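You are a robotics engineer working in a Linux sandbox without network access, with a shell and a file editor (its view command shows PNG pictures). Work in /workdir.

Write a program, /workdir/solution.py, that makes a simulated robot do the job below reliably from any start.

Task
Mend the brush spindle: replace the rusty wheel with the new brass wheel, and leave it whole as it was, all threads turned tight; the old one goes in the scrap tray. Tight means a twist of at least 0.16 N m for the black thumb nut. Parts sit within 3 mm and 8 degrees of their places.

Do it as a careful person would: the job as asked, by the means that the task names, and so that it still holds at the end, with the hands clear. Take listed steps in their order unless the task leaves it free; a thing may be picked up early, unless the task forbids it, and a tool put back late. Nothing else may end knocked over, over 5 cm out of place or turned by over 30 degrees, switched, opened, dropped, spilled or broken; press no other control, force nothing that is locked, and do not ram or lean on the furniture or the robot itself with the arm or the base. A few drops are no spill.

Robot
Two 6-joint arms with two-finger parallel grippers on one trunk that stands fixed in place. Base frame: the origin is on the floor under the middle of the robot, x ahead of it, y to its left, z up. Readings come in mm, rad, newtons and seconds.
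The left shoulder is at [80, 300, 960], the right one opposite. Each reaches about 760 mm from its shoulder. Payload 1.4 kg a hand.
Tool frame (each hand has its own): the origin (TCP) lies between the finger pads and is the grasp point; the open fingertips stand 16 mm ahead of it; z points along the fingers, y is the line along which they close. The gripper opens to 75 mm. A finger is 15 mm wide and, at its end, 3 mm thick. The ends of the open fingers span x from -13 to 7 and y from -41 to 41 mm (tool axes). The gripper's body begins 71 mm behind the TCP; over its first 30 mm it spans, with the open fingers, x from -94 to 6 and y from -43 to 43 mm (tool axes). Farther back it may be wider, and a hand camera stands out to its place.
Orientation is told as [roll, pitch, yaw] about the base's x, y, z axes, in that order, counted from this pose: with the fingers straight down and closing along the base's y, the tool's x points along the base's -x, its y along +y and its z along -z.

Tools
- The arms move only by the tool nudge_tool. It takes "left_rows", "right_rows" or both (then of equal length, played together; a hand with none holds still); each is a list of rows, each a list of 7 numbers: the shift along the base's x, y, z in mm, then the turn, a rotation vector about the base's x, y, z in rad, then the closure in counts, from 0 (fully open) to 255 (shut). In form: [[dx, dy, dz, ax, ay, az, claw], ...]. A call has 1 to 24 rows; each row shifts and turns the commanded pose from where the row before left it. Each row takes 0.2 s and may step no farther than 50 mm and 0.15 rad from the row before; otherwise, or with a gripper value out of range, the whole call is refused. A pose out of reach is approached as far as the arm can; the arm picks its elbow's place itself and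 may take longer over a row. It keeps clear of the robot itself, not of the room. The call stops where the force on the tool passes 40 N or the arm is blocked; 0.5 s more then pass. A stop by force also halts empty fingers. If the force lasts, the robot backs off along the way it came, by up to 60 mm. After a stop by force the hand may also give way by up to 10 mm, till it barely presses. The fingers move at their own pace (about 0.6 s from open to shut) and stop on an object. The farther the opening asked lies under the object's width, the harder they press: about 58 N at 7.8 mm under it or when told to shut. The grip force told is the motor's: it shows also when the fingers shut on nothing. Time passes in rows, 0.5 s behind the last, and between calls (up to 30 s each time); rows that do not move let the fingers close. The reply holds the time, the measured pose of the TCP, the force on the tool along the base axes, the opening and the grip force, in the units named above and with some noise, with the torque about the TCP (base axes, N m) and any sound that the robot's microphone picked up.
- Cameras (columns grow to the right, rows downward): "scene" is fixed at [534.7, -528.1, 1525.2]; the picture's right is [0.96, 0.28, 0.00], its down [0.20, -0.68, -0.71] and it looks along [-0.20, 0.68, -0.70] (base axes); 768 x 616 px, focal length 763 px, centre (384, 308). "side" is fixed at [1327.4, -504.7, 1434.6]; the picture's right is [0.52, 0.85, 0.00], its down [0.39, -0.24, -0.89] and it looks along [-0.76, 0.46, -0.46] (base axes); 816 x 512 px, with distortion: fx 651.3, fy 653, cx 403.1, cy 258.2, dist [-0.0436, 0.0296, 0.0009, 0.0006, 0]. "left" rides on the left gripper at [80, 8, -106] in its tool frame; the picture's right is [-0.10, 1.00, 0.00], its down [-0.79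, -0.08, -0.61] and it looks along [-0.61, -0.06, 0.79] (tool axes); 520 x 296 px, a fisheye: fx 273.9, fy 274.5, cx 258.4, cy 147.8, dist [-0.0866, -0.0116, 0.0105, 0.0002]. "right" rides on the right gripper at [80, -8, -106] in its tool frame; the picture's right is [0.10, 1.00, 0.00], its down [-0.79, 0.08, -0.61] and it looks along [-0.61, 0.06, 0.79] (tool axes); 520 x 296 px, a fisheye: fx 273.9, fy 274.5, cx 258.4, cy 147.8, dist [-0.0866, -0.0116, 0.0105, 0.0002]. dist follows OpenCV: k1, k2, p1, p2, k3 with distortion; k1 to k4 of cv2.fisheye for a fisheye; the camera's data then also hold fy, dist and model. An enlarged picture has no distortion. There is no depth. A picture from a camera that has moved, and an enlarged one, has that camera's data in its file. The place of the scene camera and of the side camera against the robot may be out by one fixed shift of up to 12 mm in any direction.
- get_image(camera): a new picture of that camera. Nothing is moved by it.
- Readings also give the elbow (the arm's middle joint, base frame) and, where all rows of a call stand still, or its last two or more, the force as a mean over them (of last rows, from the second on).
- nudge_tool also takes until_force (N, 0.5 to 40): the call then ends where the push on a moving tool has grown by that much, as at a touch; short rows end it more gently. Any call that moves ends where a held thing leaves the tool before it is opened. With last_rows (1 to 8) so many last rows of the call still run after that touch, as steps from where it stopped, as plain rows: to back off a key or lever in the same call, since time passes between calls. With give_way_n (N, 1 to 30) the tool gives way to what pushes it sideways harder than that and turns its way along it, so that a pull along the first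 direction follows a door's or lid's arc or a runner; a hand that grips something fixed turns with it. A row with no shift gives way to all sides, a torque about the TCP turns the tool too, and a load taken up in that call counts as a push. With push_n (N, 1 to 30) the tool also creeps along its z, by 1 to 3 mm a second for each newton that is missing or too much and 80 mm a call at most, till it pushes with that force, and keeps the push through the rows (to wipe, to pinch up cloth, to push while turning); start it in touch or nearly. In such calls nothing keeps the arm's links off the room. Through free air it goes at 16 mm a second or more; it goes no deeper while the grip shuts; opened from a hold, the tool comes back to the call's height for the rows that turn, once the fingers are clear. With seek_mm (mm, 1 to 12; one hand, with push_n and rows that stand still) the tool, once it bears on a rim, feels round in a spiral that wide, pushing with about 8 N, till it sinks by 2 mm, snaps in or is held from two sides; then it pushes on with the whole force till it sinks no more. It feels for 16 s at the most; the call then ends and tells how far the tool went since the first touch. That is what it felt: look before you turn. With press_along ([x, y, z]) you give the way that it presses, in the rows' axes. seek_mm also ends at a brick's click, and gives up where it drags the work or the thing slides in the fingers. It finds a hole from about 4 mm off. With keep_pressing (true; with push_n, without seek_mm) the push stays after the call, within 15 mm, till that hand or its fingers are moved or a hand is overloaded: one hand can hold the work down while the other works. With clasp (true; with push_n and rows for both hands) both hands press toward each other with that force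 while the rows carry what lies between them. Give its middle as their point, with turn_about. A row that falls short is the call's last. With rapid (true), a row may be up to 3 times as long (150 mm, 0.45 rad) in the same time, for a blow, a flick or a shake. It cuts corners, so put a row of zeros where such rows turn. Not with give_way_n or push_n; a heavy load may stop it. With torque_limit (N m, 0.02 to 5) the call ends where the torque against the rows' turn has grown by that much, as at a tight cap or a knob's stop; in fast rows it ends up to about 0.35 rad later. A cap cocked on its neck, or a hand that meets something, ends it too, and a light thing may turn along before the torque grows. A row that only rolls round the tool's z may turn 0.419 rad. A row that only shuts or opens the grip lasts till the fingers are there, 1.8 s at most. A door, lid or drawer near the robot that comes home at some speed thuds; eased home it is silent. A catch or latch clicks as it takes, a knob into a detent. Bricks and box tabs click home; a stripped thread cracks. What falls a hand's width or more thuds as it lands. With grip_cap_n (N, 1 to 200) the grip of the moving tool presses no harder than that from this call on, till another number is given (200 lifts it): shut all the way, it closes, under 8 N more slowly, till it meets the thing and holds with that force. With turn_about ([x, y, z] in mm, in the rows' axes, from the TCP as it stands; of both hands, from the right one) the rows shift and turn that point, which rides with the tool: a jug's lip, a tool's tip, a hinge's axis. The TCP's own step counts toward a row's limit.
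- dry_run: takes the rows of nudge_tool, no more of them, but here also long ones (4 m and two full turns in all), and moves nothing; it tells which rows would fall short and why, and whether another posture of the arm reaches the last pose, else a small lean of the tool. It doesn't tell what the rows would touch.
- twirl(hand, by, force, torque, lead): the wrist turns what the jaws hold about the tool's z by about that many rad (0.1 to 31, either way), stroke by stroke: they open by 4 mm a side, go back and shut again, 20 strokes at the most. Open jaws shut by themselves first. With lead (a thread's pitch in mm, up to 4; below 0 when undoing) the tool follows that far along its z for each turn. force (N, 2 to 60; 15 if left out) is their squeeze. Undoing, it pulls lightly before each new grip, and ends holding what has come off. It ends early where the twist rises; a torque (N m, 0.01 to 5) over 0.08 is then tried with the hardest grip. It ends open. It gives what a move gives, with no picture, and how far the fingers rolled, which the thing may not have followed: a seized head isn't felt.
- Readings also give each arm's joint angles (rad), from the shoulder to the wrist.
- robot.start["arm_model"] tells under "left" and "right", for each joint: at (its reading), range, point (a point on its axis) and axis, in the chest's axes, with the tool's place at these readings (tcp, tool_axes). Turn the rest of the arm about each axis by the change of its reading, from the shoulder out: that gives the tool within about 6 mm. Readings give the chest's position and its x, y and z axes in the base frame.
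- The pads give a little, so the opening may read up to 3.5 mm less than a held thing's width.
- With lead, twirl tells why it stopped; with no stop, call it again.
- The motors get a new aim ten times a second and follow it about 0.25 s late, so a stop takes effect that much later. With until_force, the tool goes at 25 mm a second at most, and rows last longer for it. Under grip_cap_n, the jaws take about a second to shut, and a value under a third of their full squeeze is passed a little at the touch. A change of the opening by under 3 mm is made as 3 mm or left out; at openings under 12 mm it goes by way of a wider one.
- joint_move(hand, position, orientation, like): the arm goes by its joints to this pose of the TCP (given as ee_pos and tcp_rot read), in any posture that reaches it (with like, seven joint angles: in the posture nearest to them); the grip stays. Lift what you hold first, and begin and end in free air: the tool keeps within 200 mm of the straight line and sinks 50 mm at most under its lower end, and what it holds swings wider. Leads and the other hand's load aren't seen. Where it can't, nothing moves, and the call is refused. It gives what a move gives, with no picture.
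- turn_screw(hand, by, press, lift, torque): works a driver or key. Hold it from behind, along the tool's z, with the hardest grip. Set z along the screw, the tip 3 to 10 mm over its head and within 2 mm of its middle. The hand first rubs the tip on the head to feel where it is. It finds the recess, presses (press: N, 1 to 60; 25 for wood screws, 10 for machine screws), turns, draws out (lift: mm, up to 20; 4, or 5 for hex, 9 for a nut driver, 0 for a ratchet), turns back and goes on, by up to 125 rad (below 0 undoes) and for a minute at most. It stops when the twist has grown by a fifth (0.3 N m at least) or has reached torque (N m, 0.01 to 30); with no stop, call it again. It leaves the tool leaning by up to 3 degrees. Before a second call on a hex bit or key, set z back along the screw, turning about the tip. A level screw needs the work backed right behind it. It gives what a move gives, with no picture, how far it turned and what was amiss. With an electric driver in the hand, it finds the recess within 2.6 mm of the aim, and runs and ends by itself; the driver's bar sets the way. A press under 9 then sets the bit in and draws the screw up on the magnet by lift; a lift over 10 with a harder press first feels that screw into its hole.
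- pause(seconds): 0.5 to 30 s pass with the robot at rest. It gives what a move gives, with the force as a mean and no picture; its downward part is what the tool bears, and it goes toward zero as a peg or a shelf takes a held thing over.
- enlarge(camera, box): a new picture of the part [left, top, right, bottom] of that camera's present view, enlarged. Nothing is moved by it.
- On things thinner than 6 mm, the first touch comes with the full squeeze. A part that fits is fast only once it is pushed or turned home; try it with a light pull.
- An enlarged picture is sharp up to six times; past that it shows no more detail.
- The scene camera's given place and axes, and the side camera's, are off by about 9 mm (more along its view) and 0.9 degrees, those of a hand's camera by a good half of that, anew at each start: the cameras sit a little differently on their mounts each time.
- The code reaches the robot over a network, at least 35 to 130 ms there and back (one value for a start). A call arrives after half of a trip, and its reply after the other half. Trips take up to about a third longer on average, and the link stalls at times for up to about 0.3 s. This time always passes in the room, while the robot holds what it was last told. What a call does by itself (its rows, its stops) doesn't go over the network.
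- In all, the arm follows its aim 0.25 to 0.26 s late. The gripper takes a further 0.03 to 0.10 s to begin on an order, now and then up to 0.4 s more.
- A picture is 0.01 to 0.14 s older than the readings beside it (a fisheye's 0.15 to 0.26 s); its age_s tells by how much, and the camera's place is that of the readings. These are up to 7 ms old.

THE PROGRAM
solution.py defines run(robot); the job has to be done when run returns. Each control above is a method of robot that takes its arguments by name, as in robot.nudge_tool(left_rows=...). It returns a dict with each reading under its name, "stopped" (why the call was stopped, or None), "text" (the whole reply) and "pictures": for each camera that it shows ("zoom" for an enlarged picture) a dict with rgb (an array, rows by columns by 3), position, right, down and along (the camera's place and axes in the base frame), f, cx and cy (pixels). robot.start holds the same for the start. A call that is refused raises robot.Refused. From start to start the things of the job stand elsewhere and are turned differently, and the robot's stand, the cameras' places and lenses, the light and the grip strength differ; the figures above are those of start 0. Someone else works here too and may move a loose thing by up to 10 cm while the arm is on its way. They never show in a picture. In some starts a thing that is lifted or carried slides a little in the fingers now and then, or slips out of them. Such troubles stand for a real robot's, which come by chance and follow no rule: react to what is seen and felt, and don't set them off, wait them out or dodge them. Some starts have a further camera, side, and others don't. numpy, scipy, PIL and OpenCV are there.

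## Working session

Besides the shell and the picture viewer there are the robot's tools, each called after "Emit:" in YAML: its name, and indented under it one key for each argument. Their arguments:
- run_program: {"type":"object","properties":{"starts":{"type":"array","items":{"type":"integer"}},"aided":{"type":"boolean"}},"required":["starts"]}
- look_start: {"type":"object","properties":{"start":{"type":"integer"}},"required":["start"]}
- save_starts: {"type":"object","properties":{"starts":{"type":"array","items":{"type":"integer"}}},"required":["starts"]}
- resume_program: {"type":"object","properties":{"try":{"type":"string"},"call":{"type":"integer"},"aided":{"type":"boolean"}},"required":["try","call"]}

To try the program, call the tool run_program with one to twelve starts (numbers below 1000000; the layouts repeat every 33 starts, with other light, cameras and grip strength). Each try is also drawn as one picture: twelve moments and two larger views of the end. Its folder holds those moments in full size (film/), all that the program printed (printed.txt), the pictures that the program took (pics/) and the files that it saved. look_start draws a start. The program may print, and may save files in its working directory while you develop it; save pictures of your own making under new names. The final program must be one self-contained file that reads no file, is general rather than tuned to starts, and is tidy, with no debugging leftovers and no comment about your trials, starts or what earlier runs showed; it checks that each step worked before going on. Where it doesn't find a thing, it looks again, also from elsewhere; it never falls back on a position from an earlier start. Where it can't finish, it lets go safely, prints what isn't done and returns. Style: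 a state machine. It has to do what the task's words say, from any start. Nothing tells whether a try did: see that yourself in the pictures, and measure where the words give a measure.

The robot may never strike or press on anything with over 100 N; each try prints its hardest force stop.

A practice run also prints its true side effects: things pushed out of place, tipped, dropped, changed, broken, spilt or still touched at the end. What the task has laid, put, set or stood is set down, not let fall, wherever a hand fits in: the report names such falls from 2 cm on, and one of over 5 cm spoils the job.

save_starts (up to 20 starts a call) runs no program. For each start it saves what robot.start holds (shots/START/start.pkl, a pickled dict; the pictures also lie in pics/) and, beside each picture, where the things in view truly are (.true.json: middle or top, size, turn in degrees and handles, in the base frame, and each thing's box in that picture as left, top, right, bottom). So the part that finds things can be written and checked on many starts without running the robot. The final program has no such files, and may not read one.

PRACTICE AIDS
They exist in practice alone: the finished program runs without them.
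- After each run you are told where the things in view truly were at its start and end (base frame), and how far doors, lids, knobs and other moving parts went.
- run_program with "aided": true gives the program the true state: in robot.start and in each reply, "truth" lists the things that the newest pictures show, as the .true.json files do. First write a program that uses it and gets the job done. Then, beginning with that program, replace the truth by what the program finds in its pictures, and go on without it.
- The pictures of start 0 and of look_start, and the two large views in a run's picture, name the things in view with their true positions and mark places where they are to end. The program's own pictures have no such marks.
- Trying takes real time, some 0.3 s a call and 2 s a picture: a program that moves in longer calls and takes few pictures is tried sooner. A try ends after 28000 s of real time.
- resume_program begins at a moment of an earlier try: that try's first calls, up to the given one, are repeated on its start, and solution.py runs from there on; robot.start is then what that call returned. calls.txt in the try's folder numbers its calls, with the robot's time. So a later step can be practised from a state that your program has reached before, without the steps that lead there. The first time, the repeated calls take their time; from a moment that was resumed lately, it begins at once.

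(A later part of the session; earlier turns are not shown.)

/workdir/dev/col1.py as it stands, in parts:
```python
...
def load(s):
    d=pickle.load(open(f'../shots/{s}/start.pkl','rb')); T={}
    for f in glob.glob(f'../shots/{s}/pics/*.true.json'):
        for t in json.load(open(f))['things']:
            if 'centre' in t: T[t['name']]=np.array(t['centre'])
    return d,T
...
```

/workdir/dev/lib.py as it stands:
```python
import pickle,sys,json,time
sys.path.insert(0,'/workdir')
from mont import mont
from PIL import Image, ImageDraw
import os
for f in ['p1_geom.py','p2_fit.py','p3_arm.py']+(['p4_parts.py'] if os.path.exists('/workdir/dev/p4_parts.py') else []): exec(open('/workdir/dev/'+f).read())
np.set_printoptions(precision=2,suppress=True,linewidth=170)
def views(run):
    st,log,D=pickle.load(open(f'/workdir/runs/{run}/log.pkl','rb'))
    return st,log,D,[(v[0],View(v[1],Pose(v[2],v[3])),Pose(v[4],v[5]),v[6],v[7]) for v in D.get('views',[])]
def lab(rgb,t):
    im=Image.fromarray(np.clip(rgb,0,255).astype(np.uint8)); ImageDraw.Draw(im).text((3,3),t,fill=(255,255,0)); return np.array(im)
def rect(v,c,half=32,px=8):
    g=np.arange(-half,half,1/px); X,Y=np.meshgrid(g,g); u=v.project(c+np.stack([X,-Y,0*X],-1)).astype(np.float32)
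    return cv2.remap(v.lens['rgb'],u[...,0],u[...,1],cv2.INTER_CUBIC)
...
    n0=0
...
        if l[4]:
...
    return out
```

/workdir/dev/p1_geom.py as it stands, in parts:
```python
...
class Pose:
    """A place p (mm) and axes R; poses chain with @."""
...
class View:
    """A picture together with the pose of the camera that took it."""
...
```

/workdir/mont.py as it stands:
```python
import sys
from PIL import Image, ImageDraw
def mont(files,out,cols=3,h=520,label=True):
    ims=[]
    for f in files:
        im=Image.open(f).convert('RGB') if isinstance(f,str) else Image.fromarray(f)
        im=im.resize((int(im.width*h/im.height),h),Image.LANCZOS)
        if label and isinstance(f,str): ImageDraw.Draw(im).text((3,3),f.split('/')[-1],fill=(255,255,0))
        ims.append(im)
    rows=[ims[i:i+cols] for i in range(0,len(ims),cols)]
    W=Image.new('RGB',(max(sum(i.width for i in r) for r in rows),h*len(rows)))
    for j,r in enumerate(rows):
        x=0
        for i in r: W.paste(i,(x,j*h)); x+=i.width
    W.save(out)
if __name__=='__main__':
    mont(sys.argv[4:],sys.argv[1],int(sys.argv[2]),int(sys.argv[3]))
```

```bash
cd /workdir/runs/010_start0; cat printed.txt | cut -c1-200
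```

```text
== 0 t=0 survey ['rusty', 'red', 'flange', 'nut'] None
   27 learnt [451.46 213.6  747.64] [ 0.   -0.11  0.18 -1.64 -3.26  3.77] [-1.16  4.13  1.18] [ 0.24 -0.31]
== 37 t=32 unscrew ['rusty', 'red', 'flange', 'nut'] None
   40 track 96 1.0 [-0.88 -0.65  0.14] [0.06 0.08 0.14]
   52 stroke 101.37 -0.05 [  0.65   3.4  105.99]
   56 track 97 1.0 [0.16 0.27 0.03] [0.07 0.08 0.12]
   60 stroke 102.35 -0.05 [  0.18   0.73 107.99]
   64 track 97 1.0 [ 0.06 -0.02 -0.05] [0.07 0.08 0.13]
   70 stroke 103.11 -0.09 [  0.21   0.49 108.73]
   74 track 97 1.0 [-0.   -0.03  0.04] [0.07 0.08 0.13]
   81 stroke 103.79 -0.03 [  0.19   0.12 110.22]
   85 track 97 1.0 [ 0.12 -0.1  -0.04] [0.07 0.08 0.13]
   91 stroke 104.55 -0.05 [ -0.22   1.29 108.72]
   95 track 97 1.0 [-0.39 -0.3   0.19] [0.07 0.08 0.12]
   100 stroke 105.26 -0.03 [  0.47  -0.11 111.87]
   104 track 97 1.0 [ 0.33  0.39 -0.26] [0.07 0.08 0.13]
   109 stroke 105.95 -0.07 [ -0.39   0.01 111.73]
   113 track 97 1.0 [-0.04 -0.18 -0.14] [0.07 0.08 0.13]
   118 stroke 106.71 -0.03 [ -0.29  -0.4  112.96]
   122 track 97 1.0 [-0.11 -0.73  0.19] [0.07 0.08 0.13]
   128 stroke 107.48 -0.06 [  0.5    1.04 112.35]
   132 track 97 1.0 [0.24 0.22 0.03] [0.07 0.08 0.13]
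   137 stroke 108.14 0.03 [  0.62   1.45 113.67]
   141 track 97 1.0 [-0.1   0.1   0.13] [0.06 0.08 0.12]
   146 stroke 108.92 -0.01 [  0.68   0.9  116.28]
   150 pull 4.47 -1.77 2.91
   151 track 97 1.0 [0.26 0.58 0.17] [0.07 0.08 0.13]
== 151 t=228 lift_off ['rusty', 'red', 'flange', 'nut'] nut
   153 hold nut 48 22 [ 0.46  0.16 -0.12] 1.46
   154 track 97 1.0 [-0.14  0.18 -0.01] [0.07 0.08 0.14]
== 154 t=230 park ['rusty', 'red', 'flange'] nut
   160 hold nut 48 18 [-0.64  0.08  0.38] 1.55
   179 put nut -1.14 [ 0.15  0.34 -0.52]
== 181 t=254 take_off ['rusty', 'red', 'flange'] None
   185 track 85 1.0 [ 1.57 -1.27 -0.22] [0.09 0.06 0.18]
   185 on shaft flange 96.0
== 197 t=272 lift_off ['rusty', 'red', 'flange'] flange
   199 hold flange 33 33 [-1.3   0.2  -0.35] 0.22
   200 track 86 1.0 [0.   0.33 0.25] [0.09 0.06 0.17]
== 200 t=274 park ['rusty', 'red'] flange
   206 hold flange 35 34 [-0.39  0.    0.29] 0.57
   224 put flange 0.5 [-0.15  0.3   0.57]
== 226 t=297 take_off ['rusty', 'red'] None
   230 track 77 1.0 [ 0.26 -0.13 -0.48] [0.1  0.07 0.19]
   230 on shaft red wheel 84.0
== 241 t=314 lift_off ['rusty', 'red'] red wheel
   243 hold red wheel 48 32 [-1.73  0.3  -0.26] 0.13
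   244 track 84 1.0 [0.03 0.57 0.47] [0.09 0.06 0.18]
== 244 t=317 park ['rusty'] red wheel
   250 hold red wheel 48 30 [0.05 0.04 0.02] 0.7
   269 put red wheel 1.77 [ 0.77 -1.74  1.94]
== 271 t=340 take_off ['rusty'] None
   275 track 78 1.0 [ 0.01  0.35 -0.19] [0.1  0.06 0.19]
   275 on shaft rusty wheel 70.0
== 286 t=358 lift_off ['rusty'] rusty wheel
   288 hold rusty wheel 48 0 [ 0.01 -0.06 -0.42] 0.04
   289 track 85 1.0 [0.12 0.08 0.2 ] [0.09 0.06 0.18]
== 289 t=362 park [] rusty wheel
   295 hold rusty wheel 47 0 [-1.06 -0.28  1.49] 3.47
   313 put rusty wheel 2.68 [-0.35  0.04  4.36]
== 315 t=384 take_scrap [] None
   332 learnt [433.44 226.85 751.83] [-0.    0.    0.35  2.99  0.15 -1.56] [ 1.42  3.07 -0.08] [ 0.26 -0.35]
   338 tray [530.5  -82.27 746.83]
   370 touch rusty wheel 1.13 None
Setback: the rusty wheel is not between the fingers
== 370 t=436 recover [] None
```

```bash
cd /workdir/dev; cat >> lib.py <<'E'
def pics(run):
    st,log,D,snap=pickle.load(open(f'/workdir/runs/{run}/log.pkl','rb')); out={}
    n0=0
    for i,l in enumerate(log):
        if l[4]:
            p=list(l[4].values())[0]; x=l[5]
            out[i+1+n0]=(View(p,Pose(*x['cam']) if x else None),x,l)
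    return out
E
cat > shw.py <<'E'
exec(open('/workdir/dev/lib.py').read())
# shw.py run first last [cols] [h]
P=pics(sys.argv[1]); a,b=int(sys.argv[2]),int(sys.argv[3])
sel=[lab(v.lens['rgb'],'%d %s'%(n,x['by'][-3:] if x else '')) for n,(v,x,l) in P.items() if a<=n<=b]
mont(sel,'/tmp/m.png',int(sys.argv[4]) if len(sys.argv)>4 else 4,int(sys.argv[5]) if len(sys.argv)>5 else 330)
E
python3 shw.py 010_start0 330 370 3 330; ls ../runs/010_start0/film
```

```text
00_0s.png
01_23s.png
02_41s.png
03_75s.png
04_99s.png
05_129s.png
06_156s.png
07_193s.png
08_246s.png
09_305s.png
10_362s.png
11_436s.png
```

View /tmp/m.png

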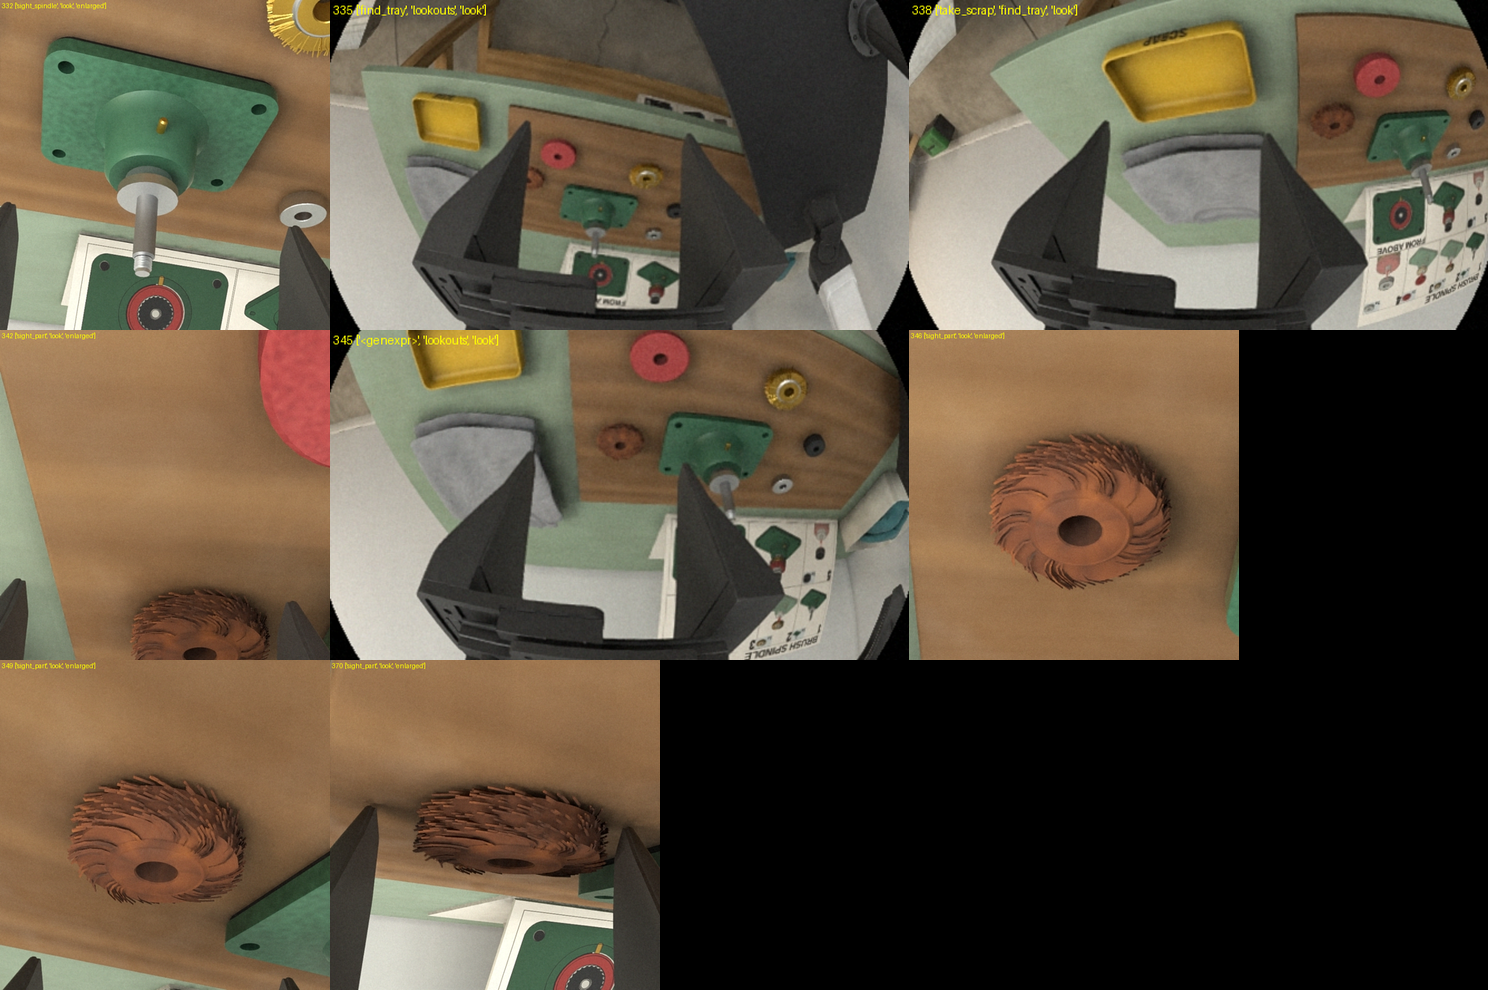

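```bash
cd /workdir/dev && ls -la && wc -l p*.py && cat build.py devlog.py lib.py shw.py
```

```text
total 404
drwxr-xr-x 2 agent agent   4096 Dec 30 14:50 .
drwxr-xr-x 7 agent agent   4096 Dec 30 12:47 ..
-rw-r--r-- 1 agent agent    653 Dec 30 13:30 an1.py
-rw-r--r-- 1 agent agent    698 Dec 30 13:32 an2.py
-rw-r--r-- 1 agent agent    645 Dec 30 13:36 an3.py
-rw-r--r-- 1 agent agent   2860 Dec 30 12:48 base.py
-rw-r--r-- 1 agent agent    604 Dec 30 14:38 build.py
-rw-r--r-- 1 agent agent   1527 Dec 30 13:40 col1.py
-rw-r--r-- 1 agent agent   2155 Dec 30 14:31 col2.py
-rw-r--r-- 1 agent agent   3413 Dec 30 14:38 devlog.py
-rw-r--r-- 1 agent agent   1395 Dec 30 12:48 exp1.py
-rw-r--r-- 1 agent agent   2122 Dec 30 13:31 exp2.py
-rw-r--r-- 1 agent agent    780 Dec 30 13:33 exp3.py
-rw-r--r-- 1 agent agent   1584 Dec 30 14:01 exp4.py
-rw-r--r-- 1 agent agent   3975 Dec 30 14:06 exp5.py
-rw-r--r-- 1 agent agent   2930 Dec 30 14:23 exp6.py
-rw-r--r-- 1 agent agent   2120 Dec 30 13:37 fing1.py
-rw-r--r-- 1 agent agent   2516 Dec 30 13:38 fing2.py
-rw-r--r-- 1 agent agent   2083 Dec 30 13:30 fit1.py
-rw-r--r-- 1 agent agent   1151 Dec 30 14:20 g1.py
-rw-r--r-- 1 agent agent   2410 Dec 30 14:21 g2.py
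-rw-r--r-- 1 agent agent   1273 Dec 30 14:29 g3.py
-rw-r--r-- 1 agent agent   1505 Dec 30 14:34 g4.py
-rw-r--r-- 1 agent agent   1071 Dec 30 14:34 g5.py
-rw-r--r-- 1 agent agent   1084 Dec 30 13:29 geo1.py
-rw-r--r-- 1 agent agent   5320 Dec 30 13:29 geo2.py
-rw-r--r-- 1 agent agent   1404 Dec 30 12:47 kin.py
-rw-r--r-- 1 agent agent   1177 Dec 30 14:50 lib.py
-rw-r--r-- 1 agent agent  11493 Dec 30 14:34 old_p3.py
-rw-r--r-- 1 agent agent   6219 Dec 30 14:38 p1_geom.py
-rw-r--r-- 1 agent agent  11069 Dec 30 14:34 p2_fit.py
-rw-r--r-- 1 agent agent  12304 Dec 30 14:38 p3_arm.py
-rw-r--r-- 1 agent agent   5499 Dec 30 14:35 p4_parts.py
-rw-r--r-- 1 agent agent  17785 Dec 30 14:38 p5_hand.py
-rw-r--r-- 1 agent agent   2967 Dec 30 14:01 p5_job0.py
-rw-r--r-- 1 agent agent  14997 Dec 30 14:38 p6_job.py
-rw-r--r-- 1 agent agent   1116 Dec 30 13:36 plot.py
-rw-r--r-- 1 agent agent 184098 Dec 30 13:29 poses.pkl
-rw-r--r-- 1 agent agent    347 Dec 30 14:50 shw.py
-rw-r--r-- 1 agent agent    842 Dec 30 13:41 t1.py
  167 p1_geom.py
  220 p2_fit.py
  266 p3_arm.py
  102 p4_parts.py
  337 p5_hand.py
   67 p5_job0.py
  349 p6_job.py
   14 plot.py
 1522 total
import sys,pickle,zlib,base64
# build.py [run_dir call [extra.py]]
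src=''.join(open('/workdir/dev/'+f).read() for f in['p1_geom.py','p2_fit.py','p4_parts.py','p3_arm.py','p5_hand.py','p6_job.py','devlog.py'])
a=sys.argv[1:]
if len(a)>=2:
    st,log,D,snap=pickle.load(open(f'/workdir/runs/{a[0]}/log.pkl','rb')); n=int(a[1]); name,state=snap[n]
    src+='\nRESUME=%r\n'%base64.b64encode(zlib.compress(pickle.dumps((n,name,state,['scene','side','left','right'])))).decode(); a=a[2:]
for f in a: src+='\n'+open('/workdir/dev/'+f).read()
open('/workdir/solution.py','w').write(src); compile(src,'s','exec')


# ---- development only
import pickle as _pickle, traceback as _tb, sys as _sys, base64 as _b64, zlib as _zl
np.set_printoptions(precision=2,suppress=True,linewidth=190)
class _Logged:
    def __init__(s,robot): s._r=robot; s.start=robot.start; s.Refused=robot.Refused; s.log=[]; s.tag=''; s.last=robot.start; s.truth={}; s.job=None; s.n=0
    def __getattr__(s,name):
        def call(**k):
            o=getattr(s._r,name)(**k); s.n+=1
            if 'left_ee_pos' in o: s.last=o
            for t in o.get('truth',[]):
                if 'centre' in t: s.truth[t['name']]=t
            extra=None
            if s.job and k.get('camera') in('left','right'):
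                h=getattr(s.job,k['camera']); c=h.pose@h.mount
                extra=dict(cam=(c.p,c.R),tool=(h.pose.p,h.pose.R),opening=h.opening,spindle=h.spindle and (h.spindle.p,h.spindle.R),wood=h.wood,held=h.held and h.held.name,hold=h.hold and (h.hold.p,h.hold.R),by=[f.name for f in _tb.extract_stack()[-6:-1]],truth=dict(s.truth))
            if o.get('stopped'): print('   !! stopped',s.n,o['stopped'])
            for key in o:
                if 'sound' in key or 'heard' in key: print('   !! sound',s.n,o[key])
            s.log.append((name,s.tag,k,{a:b for a,b in o.items() if a!='pictures'},o['pictures'],extra))
            return o
        return call
_R=None; _SNAP={}
def _enc(x):
    if isinstance(x,Part): return ('Part',x.name)
    if isinstance(x,_Logged): return ('Robot',)
    if isinstance(x,(Pose,Chain,Hand,Job)): return ('Obj',type(x).__name__,{k:_enc(v) for k,v in x.__dict__.items() if k not in('finger_matches',)})
    if isinstance(x,dict): return ('Dict',[(_enc(k),_enc(v)) for k,v in x.items()])
    if isinstance(x,list): return ('List',[_enc(v) for v in x])
    if isinstance(x,np.ndarray) and x.ndim==3: return ('Zeros',x.shape)
    return ('Val',x)
def _dec(x):
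    k=x[0]
    if k=='Part': return next(p for p in OLD_STACK+NEW_STACK if p.name==x[1])
    if k=='Robot': return _R
    if k=='Obj':
        o=object.__new__(globals()[x[1]]); o.__dict__.update({a:_dec(b) for a,b in x[2].items()})
        if x[1]=='Hand': o.finger_matches=[]
        return o
    if k=='Dict': return {_dec(a):_dec(b) for a,b in x[1]}
    if k=='List': return [_dec(v) for v in x[1]]
    if k=='Zeros': return np.zeros(x[1],np.uint8)
    return x[1]
def trace(*a,job=None):
    if job:
        _R.job=job; _R.tag=a[1]
        if a[1]=='choose': return
        _SNAP[_R.n]=(a[1],_enc(job))
        print('==',_R.n,'t=%.0f'%_R.last['t'],a[1],[p.name.split()[0] for p in job.stack],job.left.held and job.left.held.name)
    else: print('  ',_R.n,*[round(float(v),2) if isinstance(v,(float,np.floating)) else v for v in a])
def show(*names):
    return [(n.split()[0],t['centre'],t['yaw'],t['tilt']) for n,t in _R.truth.items() if any(n.startswith(m) for m in names)]
_run=run
def run(robot):
    global _R
    _R=r=_Logged(robot)
    try:
        if 'RESUME' in globals():
            n,name,state,cams=_pickle.loads(_zl.decompress(_b64.b64decode(RESUME))); r.n=n
            job=r.job=_dec(state); r.start=dict(robot.start,pictures={c:None for c in cams})
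            if 'resumed' in globals(): resumed(r,job,name)
            else: job.run(getattr(job,name))
        else: _run(r)
    except Exception: _tb.print_exc(file=_sys.stdout)
    finally: _pickle.dump((robot.start,r.log,globals().get('DEV'),_SNAP),open('log.pkl','wb'))
import pickle,sys,json,time
sys.path.insert(0,'/workdir')
from mont import mont
from PIL import Image, ImageDraw
import os
for f in ['p1_geom.py','p2_fit.py','p3_arm.py']+(['p4_parts.py'] if os.path.exists('/workdir/dev/p4_parts.py') else []): exec(open('/workdir/dev/'+f).read())
np.set_printoptions(precision=2,suppress=True,linewidth=170)
def views(run):
    st,log,D=pickle.load(open(f'/workdir/runs/{run}/log.pkl','rb'))
    return st,log,D,[(v[0],View(v[1],Pose(v[2],v[3])),Pose(v[4],v[5]),v[6],v[7]) for v in D.get('views',[])]
def lab(rgb,t):
    im=Image.fromarray(np.clip(rgb,0,255).astype(np.uint8)); ImageDraw.Draw(im).text((3,3),t,fill=(255,255,0)); return np.array(im)
def rect(v,c,half=32,px=8):
    g=np.arange(-half,half,1/px); X,Y=np.meshgrid(g,g); u=v.project(c+np.stack([X,-Y,0*X],-1)).astype(np.float32)
    return cv2.remap(v.lens['rgb'],u[...,0],u[...,1],cv2.INTER_CUBIC)
def pics(run):
    st,log,D,snap=pickle.load(open(f'/workdir/runs/{run}/log.pkl','rb')); out={}
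    n0=0
    for i,l in enumerate(log):
        if l[4]:
            p=list(l[4].values())[0]; x=l[5]
            out[i+1+n0]=(View(p,Pose(*x['cam']) if x else None),x,l)
    return out
exec(open('/workdir/dev/lib.py').read())
# shw.py run first last [cols] [h]
P=pics(sys.argv[1]); a,b=int(sys.argv[2]),int(sys.argv[3])
sel=[lab(v.lens['rgb'],'%d %s'%(n,x['by'][-3:] if x else '')) for n,(v,x,l) in P.items() if a<=n<=b]
mont(sel,'/tmp/m.png',int(sys.argv[4]) if len(sys.argv)>4 else 4,int(sys.argv[5]) if len(sys.argv)>5 else 330)
```

```bash
cd /workdir/dev && cat p1_geom.py p2_fit.py
```

```text
import functools
import itertools

import cv2
import numpy as np
from scipy import ndimage
from scipy.optimize import least_squares
from scipy.spatial.transform import Rotation

UP = np.array([0.0, 0.0, 1.0])
FINGERS_DOWN = np.diag([-1.0, 1.0, -1.0])


# ---------------------------------------------------------------- geometry

def rotation(vector):
    """Matrix of a rotation vector."""
    return cv2.Rodrigues(np.asarray(vector, float))[0]


def turn_of(matrix):
    """Rotation vector of a matrix."""
    return Rotation.from_matrix(matrix).as_rotvec()


def unit(vectors):
    return vectors / np.maximum(np.linalg.norm(vectors, axis=-1, keepdims=True), 1e-9)


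def flat_distance(a, b):
    """Distance between places, heights left out."""
    return np.linalg.norm(np.asarray(a)[..., :2] - np.asarray(b)[..., :2], axis=-1)


def circle(radius, height, count=36):
    angle = np.linspace(0, 2 * np.pi, count, endpoint=False)
    return np.c_[radius * np.cos(angle), radius * np.sin(angle), np.full(count, float(height))]


class Pose:
    """A place p (mm) and axes R; poses chain with @."""

    def __init__(self, p=(0, 0, 0), R=None):
        self.p = np.array(p, float)
        self.R = np.eye(3) if R is None else np.array(R, float)

    def __matmul__(self, other):
        return Pose(self.p + self.R @ other.p, self.R @ other.R)

    def inverse(self):
        return Pose(-self.R.T @ self.p, self.R.T)

    def apply(self, points):
        return np.asarray(points, float) @ self.R.T + self.p

    def shifted(self, shift):
        return Pose(self.p + shift, self.R)

    def changed(self, step):
        """Shifted by step[:3] and turned about its own place by step[3:]."""
        return Pose(self.p + step[:3], rotation(step[3:]) @ self.R)

    def step_to(self, other):
        return np.r_[other.p - self.p, turn_of(other.R @ self.R.T)]

    @property
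    def yaw(self):
        return np.arctan2(self.R[1, 0], self.R[0, 0])

    @property
    def lean(self):
        """Angle between its z axis and the upright."""
        return np.arccos(np.clip(self.R[2, 2], -1, 1))


def righting(axis):
    """The shortest turn that stands an axis upright."""
    return rotation(unit(np.cross(axis, UP)) * np.arccos(np.clip(axis[2], -1, 1)))


def hand_axes(yaw, tilt):
    """Tool axes with the fingers tilted out from straight down toward the heading yaw."""
    return rotation([0, 0, yaw]) @ rotation([0, -tilt, 0]) @ FINGERS_DOWN


def line(start, goal, pace):
    """Tool poses after start up to goal, at most pace mm apart."""
    first, last = (Rotation.from_matrix(pose.R @ FINGERS_DOWN).as_euler('ZYX') for pose in (start, goal))
    turn = last - first
    count = int(max(np.linalg.norm(goal.p - start.p) / pace, np.linalg.norm(turn) / 0.14)) + 1
    return [Pose(start.p + k * (goal.p - start.p), Rotation.from_euler('ZYX', first + k * turn).as_matrix() @ FINGERS_DOWN)
            for k in np.arange(1, count + 1) / count]


# ---------------------------------------------------------------- pictures

def camera_pose(picture):
    u, _, v = np.linalg.svd(np.c_[picture['right'], picture['down'], picture['along']])
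    return Pose(picture['position'], u @ v)


class View:
    """A picture together with the pose of the camera that took it."""

    def __init__(self, picture, pose=None):
        self.lens = picture
        self.pose = pose or camera_pose(picture)
        self.size = np.array(picture['rgb'].shape[1::-1])

    def rgb(self):
        return cv2.GaussianBlur(self.lens['rgb'].astype(np.float32), (0, 0), 0.8)

    def hues(self):
        """Red and blue against green as log ratios, which shade leaves alone."""
        logs = np.log(self.rgb + 6)
        return logs[..., 0] - logs[..., 1], logs[..., 2] - logs[..., 1]

    def project(self, points):
        x, y, z = np.moveaxis((np.asarray(points, float) - self.pose.p) @ self.pose.R, -1, 0)
        lens, k = self.lens, self.lens.get('dist')
        if lens.get('model') == 'fisheye':
            r = np.maximum(np.hypot(x, y), 1e-9)
            t = np.minimum(np.arctan2(r, z), 1.5)
            gain = t * np.polyval([k[3], k[2], k[1], k[0], 1], t * t) / r
        else:
            gain = 1 / np.maximum(z, 1e-3)
            if k is not None:
                gain = gain * np.polyval([k[1], k[0], 1], np.minimum((x * x + y * y) * gain ** 2, 2))
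        return np.stack([lens['cx'] + lens['f'] * x * gain,
                         lens['cy'] + lens.get('fy', lens['f']) * y * gain], -1)

    def rays(self, pixels):
        lens, k = self.lens, self.lens.get('dist')
        xy = (np.asarray(pixels, float) - [lens['cx'], lens['cy']]) / [lens['f'], lens.get('fy', lens['f'])]
        if k is not None:
            fisheye = lens.get('model') == 'fisheye'
            bend = [k[3], k[2], k[1], k[0], 1] if fisheye else [k[1], k[0], 1]
            r = t = np.maximum(np.linalg.norm(xy, axis=-1, keepdims=True), 1e-9)
            for _ in range(8):
                t = r / np.polyval(bend, t * t)
            xy = xy / r * (np.tan(np.minimum(t, 1.5)) if fisheye else t)
        return unit(np.concatenate([xy, np.ones_like(xy[..., :1])], -1)) @ self.pose.R.T

    def at_height(self, pixels, z):
        """Where the pixels' rays meet the level plane z."""
        rays = self.rays(pixels)
        return self.pose.p + rays * (z - self.pose.p[2]) / np.minimum(rays[..., 2:], -1e-3)

    def shows(self, pixels, margin=4):
        return ((pixels > margin) & (pixels < self.size - 1 - margin)).all(-1)

    def scale(self, point):
        """Pixels per mm at a point."""
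        offset = point - self.pose.p
        fisheye = self.lens.get('model') == 'fisheye'
        return self.lens['f'] / max(np.linalg.norm(offset) if fisheye else offset @ self.pose.R[:, 2], 1)


def sample(image, pixels):
    return ndimage.map_coordinates(image, [pixels[..., 1], pixels[..., 0]], order=1, mode='nearest')


def blobs(mask, least):
    """Pixel lists (column, row) of the mask's connected patches."""
    count, labels, stats, _ = cv2.connectedComponentsWithStats(mask.astype(np.uint8))
    return [np.argwhere(labels == i)[:, ::-1] for i in range(1, count) if stats[i, cv2.CC_STAT_AREA] >= least]


# ---------------------------------------------------------------- fitting edges

BRIGHTER = np.array([0.4, 0.6, 0.0])
REDDER = np.array([1.0, -1.0, 0.0])
BLUER = np.array([-0.5, -0.5, 1.0])
PALER = np.array([0.2, 0.3, 0.5])


class Edges:
    """Points on a body's edges, each with its direction, its outward side and the
    mix of colours that rises outward there (either way, where signed is false)."""

    def __init__(self):
        self.parts = []

    def add(self, points, along, outward, mix, least, signed=True):
        n = len(points)
        self.parts.append([points] + [np.broadcast_to(v, (n, 3)) for v in (along, outward, mix)]
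                          + [np.full(n, v) for v in (least, signed, len(self.parts))])

    def add_ring(self, centre, radius, mix, least, count):
        radial = circle(1, 0, count)
        self.add(centre + radius * radial, np.cross(UP, radial), radial, mix, least)

    def add_outline(self, eye, corners, pick, mix, least, signed=True):
        """The outline of a turned shape, from its (radius, height) corners: pick is
        np.argmax for its outside and np.argmin for a bore."""
        corners, radial = np.array(corners, float), circle(1, 0, 48)
        slant = -(radial @ eye) / (eye[2] - corners[0, 1])
        chosen = corners[pick(corners[:, 0] + corners[:, 1] * slant[:, None], axis=1)]
        self.add(radial * chosen[:, :1] + UP * chosen[:, 1:], np.cross(UP, radial), radial, mix, least, signed)

    def add_line(self, start, end, outward, mix, least, count):
        start, end = np.asarray(start, float), np.asarray(end, float)
        self.add(np.linspace(start, end, count), unit(end - start), outward, mix, least)

    def arrays(self):
        return [np.concatenate(column) for column in zip(*self.parts)]


class Matches:
    """A body's visible edge points and where one view really shows them."""

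    def __init__(self, view, edges, pose, reach, hidden=None):
        points, along, outward, mix, least, signed, group = edges.arrays()
        pixels = view.project(pose.apply(points))
        tangent = unit(view.project(pose.apply(points + 0.1 * along)) - pixels)
        normal = np.c_[-tangent[:, 1], tangent[:, 0]]
        side = ((view.project(pose.apply(points + 0.1 * outward)) - pixels) * normal).sum(1)
        normal *= np.where(side < 0, -1, 1)[:, None]
        keep = view.shows(pixels)
        if hidden is not None:
            keep &= ~hidden(view, pose.apply(points))
        width = max(reach * view.scale(pose.apply(points.mean(0))), 2.0)
        steps = np.arange(-width - 1.5, width + 1.6, 0.5)
        spots = (pixels[keep, None, None] + steps[:, None, None] * normal[keep, None, None]
                 + np.array([-1.5, 0, 1.5])[:, None] * tangent[keep, None, None])
        profile = sum(sample(view.rgb[..., c], spots).mean(2) * mix[keep, c, None] for c in range(3))
        slope = profile[:, 4:] - profile[:, :-4]
        slope = np.where(signed[keep, None], slope, abs(slope))
        steps = steps[2:-2]
        best = np.clip((slope * np.exp(-0.5 * (steps / width) ** 2)).argmax(1), 2, len(steps) - 3)
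        row = np.arange(len(best))
        best += np.stack([slope[row, best + k] for k in (-1, 0, 1)], 1).argmax(1) - 1
        before, peak, after = (slope[row, best + k] for k in (-1, 0, 1))
        fraction = np.clip((before - after) / np.minimum(before - 2 * peak + after, -1e-6), -2, 2)
        found = (peak > least[keep]) & (peak >= before) & (peak >= after)
        self.view, self.visible = view, group[keep]
        self.points, self.normal, self.group = points[keep][found], normal[keep][found], group[keep][found]
        self.pixels = pixels[keep][found] + (steps[best] + fraction / 4)[found, None] * self.normal

    def misses(self, pose):
        return ((self.view.project(pose.apply(self.points)) - self.pixels) * self.normal).sum(1)


class Fit:
    """A body's pose drawn onto the edges in some views.

    model(view, pose) gives the Edges; spread is how far the guess may be out (three
    shifts in mm, three turns in rad); reaches are the ever narrower searches in mm."""

    def __init__(self, views, model, guess, spread, reaches, hidden=None, tolerance=0.25):
        spread = np.maximum(np.asarray(spread, float), 1e-6)
        probe = np.diag([0.01] * 3 + [1e-4] * 3)
        pose = guess
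        for reach in reaches:
            self.matches = [Matches(view, model(view, pose), pose, reach, hidden) for view in views]
            scale = np.concatenate([np.full(len(m.points), m.view.scale(pose.p)) for m in self.matches])
            for width in np.maximum(np.array([0.6, 0.4, 0.25, 0.15, 0.15]) * reach, 0.4 * tolerance):
                miss = self.misses(pose) / scale
                slopes = np.stack([(self.misses(pose.changed(d)) / scale - miss) / d.sum() for d in probe], 1)
                weight = 1 / (1 + (miss / width) ** 2) ** 2 / (3 * width) ** 2
                normal = slopes.T @ (slopes * weight[:, None]) + np.diag(spread ** -2)
                pull = slopes.T @ (weight * miss) + guess.step_to(pose) / spread ** 2
                pose = pose.changed(-np.linalg.solve(normal, pull))
        good = abs(self.misses(pose)) < np.maximum(tolerance * scale, 0.8)
        self.pose, self.doubt = pose, np.sqrt(np.diag(np.linalg.inv(normal)))
        self.hits = np.concatenate([m.group for m in self.matches])[good]
        self.visible = np.concatenate([m.visible for m in self.matches])
        self.count = len(self.hits)
        self.share = self.count / max(len(self.visible), 1)

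    def found(self, edge):
        """How many points of one edge were matched."""
        return int((self.hits == edge).sum())

    def misses(self, pose):
        return np.concatenate([m.misses(pose) for m in self.matches])


def behind_discs(view, points, pose, discs):
    """Which points are hidden by a turned body, given as (height, radius) discs."""
    back = pose.inverse()
    eye, points = back.apply(view.pose.p), back.apply(points)
    hidden = np.zeros(len(points), bool)
    for height, radius in discs:
        way = (height - points[:, 2]) / (eye[2] - points[:, 2])
        hidden |= (way > 0) & (way < 1) & (flat_distance(points + (eye - points) * way[:, None], [0, 0]) < radius)
    return hidden


# ---------------------------------------------------------------- the spindle

PLATE_TOP = 11.5
PLATE_HALF = np.array([68.0, 50.0])
PLATE_HOLES = np.array([[x * 56.08, y * 38.06, PLATE_TOP] for x, y in ((1, 1), (1, -1), (-1, -1), (-1, 1))])
PLATE_HOLE_RADIUS = 4.42
SHAFT_TOP = 110.0
STACK_TOP = 120.0
STACK_DISCS = [(12, 37), (30, 31), (50, 27), (63, 30), (76, 30), (89, 30), (102, 20), (119, 19)]


def plate_edges(view, pose):
    """The four bolt holes and those sides of the plate that stand against the board."""
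    eye = pose.inverse().apply(view.pose.p)
    edges = Edges()
    for hole in PLATE_HOLES:
        edges.add_ring(hole, PLATE_HOLE_RADIUS, BRIGHTER, 7, 24)
    for axis, sign in itertools.product((0, 1), (1, -1)):
        if sign * eye[axis] < PLATE_HALF[axis]:
            outward, along = sign * np.eye(3)[axis], np.eye(3)[1 - axis] * (PLATE_HALF[1 - axis] - 15)
            middle = outward * PLATE_HALF[axis] + UP * PLATE_TOP
            edges.add_line(middle - along, middle + along, outward, REDDER, 6, 25)
    return edges


def fit_plate(view, guess, spread, reaches, hidden=None):
    def covered(view, points):
        by_stack = behind_discs(view, points, guess, STACK_DISCS)
        return by_stack if hidden is None else by_stack | hidden(view, points)
    return Fit([view], plate_edges, guess, spread, reaches, covered)


def plate_green(view):
    red, blue = view.hues()
    return (red < -0.19) & (blue < -0.05)


def plate_patches(view):
    """Green patches that border on wood, the likeliest first."""
    red, blue = view.hues()
    wood = (red > 0.1) & (red < 0.5) & (blue < -0.15) & (blue > -0.55)
    green = cv2.morphologyEx(plate_green(view).astype(np.uint8), cv2.MORPH_OPEN, np.ones((3, 3)))
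    rated = []
    for patch in blobs(green, 150):
        mask = np.zeros_like(green)
        mask[patch[:, 1], patch[:, 0]] = 1
        rim = cv2.dilate(mask, np.ones((15, 15))) > cv2.dilate(mask, np.ones((7, 7)))
        if wood[rim].mean() > 0.15:
            rated.append((wood[rim].mean() * np.sqrt(len(patch)), patch))
    return [patch for _, patch in sorted(rated, key=lambda entry: -entry[0])]


def hole_spots(view, radius):
    """Middles of dark ovals of about that many pixels' radius that lie in green."""
    level, green = view.rgb[..., 1], plate_green(view).astype(np.float32)
    size = int(3.2 * radius) | 1
    around = cv2.morphologyEx(level, cv2.MORPH_CLOSE, cv2.getStructuringElement(cv2.MORPH_ELLIPSE, (size, size)))
    rated = []
    for patch in blobs(level < 0.72 * around, 0.6 * radius ** 2):
        axes = 2 * np.sqrt(np.maximum(np.linalg.eigvalsh(np.cov(patch.T)), 1e-6))
        in_green = sample(green, patch.mean(0) + circle(1.5 * axes[1], 0)[:, :2]).mean()
        full = len(patch) / (np.pi * axes.prod())
        if axes[0] > 0.35 * axes[1] and axes[1] < 1.9 * radius and in_green > 0.6 and full > 0.8:
            rated.append((in_green * full, patch.mean(0)))
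    return np.array([spot for _, spot in sorted(rated, key=lambda entry: -entry[0])[:6]])


def search_plate(view, scale, hidden=None):
    """The spindle's fit in a view whose own pose is only roughly known, or None."""
    spots = hole_spots(view, PLATE_HOLE_RADIUS * scale)
    green = plate_green(view).astype(np.float32)
    rim = circle(1, 0, 60)
    rim = rim / abs(rim[:, :2] / PLATE_HALF).max(1, keepdims=True)
    guesses = []
    for (i, j), (a, b) in itertools.product(itertools.permutations(range(len(spots)), 2),
                                            ((0, 1), (0, 3), (0, 2), (1, 3))):
        ends = view.at_height(spots[[i, j]], view.pose.p[2] - 1) - view.pose.p
        seen, known = ends[1] - ends[0], PLATE_HOLES[b] - PLATE_HOLES[a]
        R = rotation(UP * (np.arctan2(seen[1], seen[0]) - np.arctan2(known[1], known[0])))
        pose = Pose(view.pose.p + ends[0] * np.linalg.norm(known) / np.linalg.norm(seen) - R @ PLATE_HOLES[a], R)
        inside, outside = (sample(green, view.project(pose.apply(k * rim + UP * PLATE_TOP))).mean()
                           for k in (0.88, 1.2))
        guesses.append((inside - outside, pose))
    spread = np.array([30, 30, 30, 0.06, 0.06, 0.2])
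    for _, pose in sorted(guesses, key=lambda entry: -entry[0])[:3]:
        gaps = np.linalg.norm(view.project(pose.apply(PLATE_HOLES))[:, None] - spots, axis=2)
        paired = gaps.min(1) < 14 * scale

        def misses(step):
            pixels = view.project(pose.changed(step).apply(PLATE_HOLES[paired]))
            return np.r_[(pixels - spots[gaps.argmin(1)[paired]]).ravel(), step / spread]

        start = pose.changed(least_squares(misses, np.zeros(6), x_scale=spread).x)
        fit = fit_plate(view, start, spread, (4, 2, 1, 0.7), hidden)
        if fit.share > 0.55 and fit.count >= 65:
            return fit
    return None
```

```bash
cd /workdir/dev && cat p4_parts.py
```

```text
# ---------------------------------------------------------------- the loose things

# Hues as View.hues gives them, less the hue of the board's wood.
WOOD, RED, RUST, GOLD, GREY, GREEN, TABLE = range(7)
HUES = np.array([(0, 0), (0.52, 0.28), (0.22, -0.06), (-0.02, -0.48), (-0.24, 0.27), (-0.63, 0.05), (-0.33, 0.14)])
TRAY_HALF = np.array([65.0, 48.0])
TRAY_FLOOR, TRAY_FOOT, TRAY_RIM = -5.0, -2.0, 13.0


class Part:
    """A ring of the stack. Its origin lies in its lower face; seat is that face's height on the spindle."""

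    def __init__(self, name, radius, height, seat, tint, bore, rim=None):
        self.name, self.radius, self.height, self.seat, self.tint = name, radius, height, seat, tint
        self.bore, self.rim = bore, rim
        self.bore_radius = min(r for r, _ in bore)
        self.discs = [(0, radius + 2), (height / 2, radius + 2), (height, radius + 2)]

    def edges(self, view, pose):
        eye = pose.inverse().apply(view.pose.p)
        edges = Edges()
        edges.add_outline(eye, self.bore, np.argmin, BRIGHTER, 3)
        if self.rim:
            edges.add_outline(eye, self.rim[0], np.argmax, *self.rim[1:])
        return edges

    def outline(self, margin):
        return np.vstack([circle(self.radius + margin, z, 12) for z in (0, self.height)])


WHEEL_BORE = [(6.65, 13.5), (7.1, 14)]
RUSTY_WHEEL = Part('rusty wheel', 27.5, 14, 62, RUST, WHEEL_BORE)
BRASS_WHEEL = Part('brass wheel', 27.5, 14, 62, GOLD, WHEEL_BORE, ([(14.0, 14)], BLUER, 5))
RED_WHEEL = Part('red wheel', 28, 14, 76, RED, WHEEL_BORE, ([(26, 14), (28, 12), (28, 2), (26, 0)], -REDDER, 8))
FLANGE = Part('flange', 18, 12, 90, GREY, [(6.6, 11.5), (7.1, 12)], ([(17.3, 12), (18, 11.3)], PALER, 6, False))
NUT = Part('nut', 16.7, 18, 102, GREY, [(5.32, 18)], ([(16.3, 18), (16.7, 17), (16.7, 1), (16.3, 0)], PALER, 6, False))
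PITCH = 1.5


class Plan:
    """A view redrawn as seen from above, on a square of a level plane."""

    def __init__(self, view, centre, half, cell, hidden):
        self.cell = cell
        self.steps = np.arange(-(half // cell), half // cell + 1) * cell
        self.points = centre + np.stack(np.meshgrid(self.steps, self.steps, [0.0], indexing='ij'), -1)[:, :, 0]
        flat = self.points.reshape(-1, 3)
        pixels = view.project(flat)
        steep = flat_distance(flat, view.pose.p) < 3 * (view.pose.p[2] - centre[2])
        self.seen = (view.shows(pixels, 1) & steep & ~hidden(view, flat)).reshape(self.points.shape[:2])
        self.logs = np.log(np.stack([sample(view.rgb[..., c], pixels) for c in range(3)], -1) + 6
                           ).reshape(self.points.shape)

    def tints(self, wood):
        """The nearest of HUES for each cell; -1 where it is not seen."""
        hue = self.logs[..., [0, 2]] - self.logs[..., 1:2] - wood
        return np.where(self.seen, ((hue[..., None, :] - HUES) ** 2).sum(-1).argmin(-1), -1)

    def mean(self, values, inner, outer):
        """For each cell, the mean of the values in a ring about it."""
        steps = self.steps[abs(self.steps) <= outer]
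        radius = np.hypot(*np.meshgrid(steps, steps))
        ring = ((radius >= inner) & (radius <= outer)).astype(np.float32)
        return cv2.filter2D(values.astype(np.float32), -1, ring / ring.sum(), borderType=cv2.BORDER_REPLICATE)


def part_spots(plan, wood, part):
    """Places of the part, by a dark bore in a face of its colour, in a plan at its top's height."""
    tints, level, bore = plan.tints(wood), plan.logs.mean(-1), part.bore_radius
    like = tints == part.tint
    dark = plan.mean(level, bore + 1, bore + 4) - plan.mean(level, 0, bore - 1)
    face = plan.mean(like, bore + 2, part.radius - 3)
    alone = plan.mean(like, part.radius + 10, part.radius + 16) < 0.6
    score = face * np.tanh(np.maximum(dark, 0)) * ((face > 0.5) & alone & (plan.mean(plan.seen, 0, bore + 3) > 0.9))
    peaks = (score > 0.08) & (score == ndimage.maximum_filter(score, int(16 / plan.cell)))
    return plan.points[peaks][np.argsort(-score[peaks])][:4] - UP * part.height


def fit_part(view, part, guess, spread, hidden):
    """The part's fit near a guess, or None where its bore does not show there."""
    fit = Fit([view], part.edges, guess, spread, (2.5, 1.5, 0.8, 0.5), hidden, 0.4)
    rim_seen = part.rim is None or fit.found(1) >= 12
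    return fit if fit.found(0) >= 28 and rim_seen else None


def find_tray(view, centre, half, wood, hidden):
    """The tray's middle on its floor, or None; centre is a point on the board's level."""
    plans = [Plan(view, centre + UP * z, half, 3, hidden) for z in (TRAY_FOOT, TRAY_RIM)]
    tints = np.array([plan.tints(wood) for plan in plans])
    inside, outside = (tints == GOLD).all(0), ((tints != GOLD) & (tints >= 0)).any(0)
    steps = plans[0].steps[abs(plans[0].steps) <= 105]
    best, place = 0.45, None
    for yaw in np.arange(0, np.pi, np.pi / 24):
        beyond = (abs(np.stack(np.meshgrid(steps, steps), -1) @ rotation(UP * yaw)[:2, :2]) - TRAY_HALF + 2).max(-1)
        shape = ((beyond < 0) * 1.0 - ((beyond > 0) & (beyond < 20))) / (beyond < 0).sum()
        score = (cv2.filter2D(inside.astype(np.float32), -1, shape, borderType=cv2.BORDER_CONSTANT)
                 - cv2.filter2D(outside.astype(np.float32), -1, np.maximum(shape, 0), borderType=cv2.BORDER_CONSTANT))
        if score.max() > best:
            best, place = score.max(), plans[0].points.reshape(-1, 3)[score.argmax()]
    return None if place is None else place + UP * (TRAY_FLOOR - TRAY_FOOT)
```

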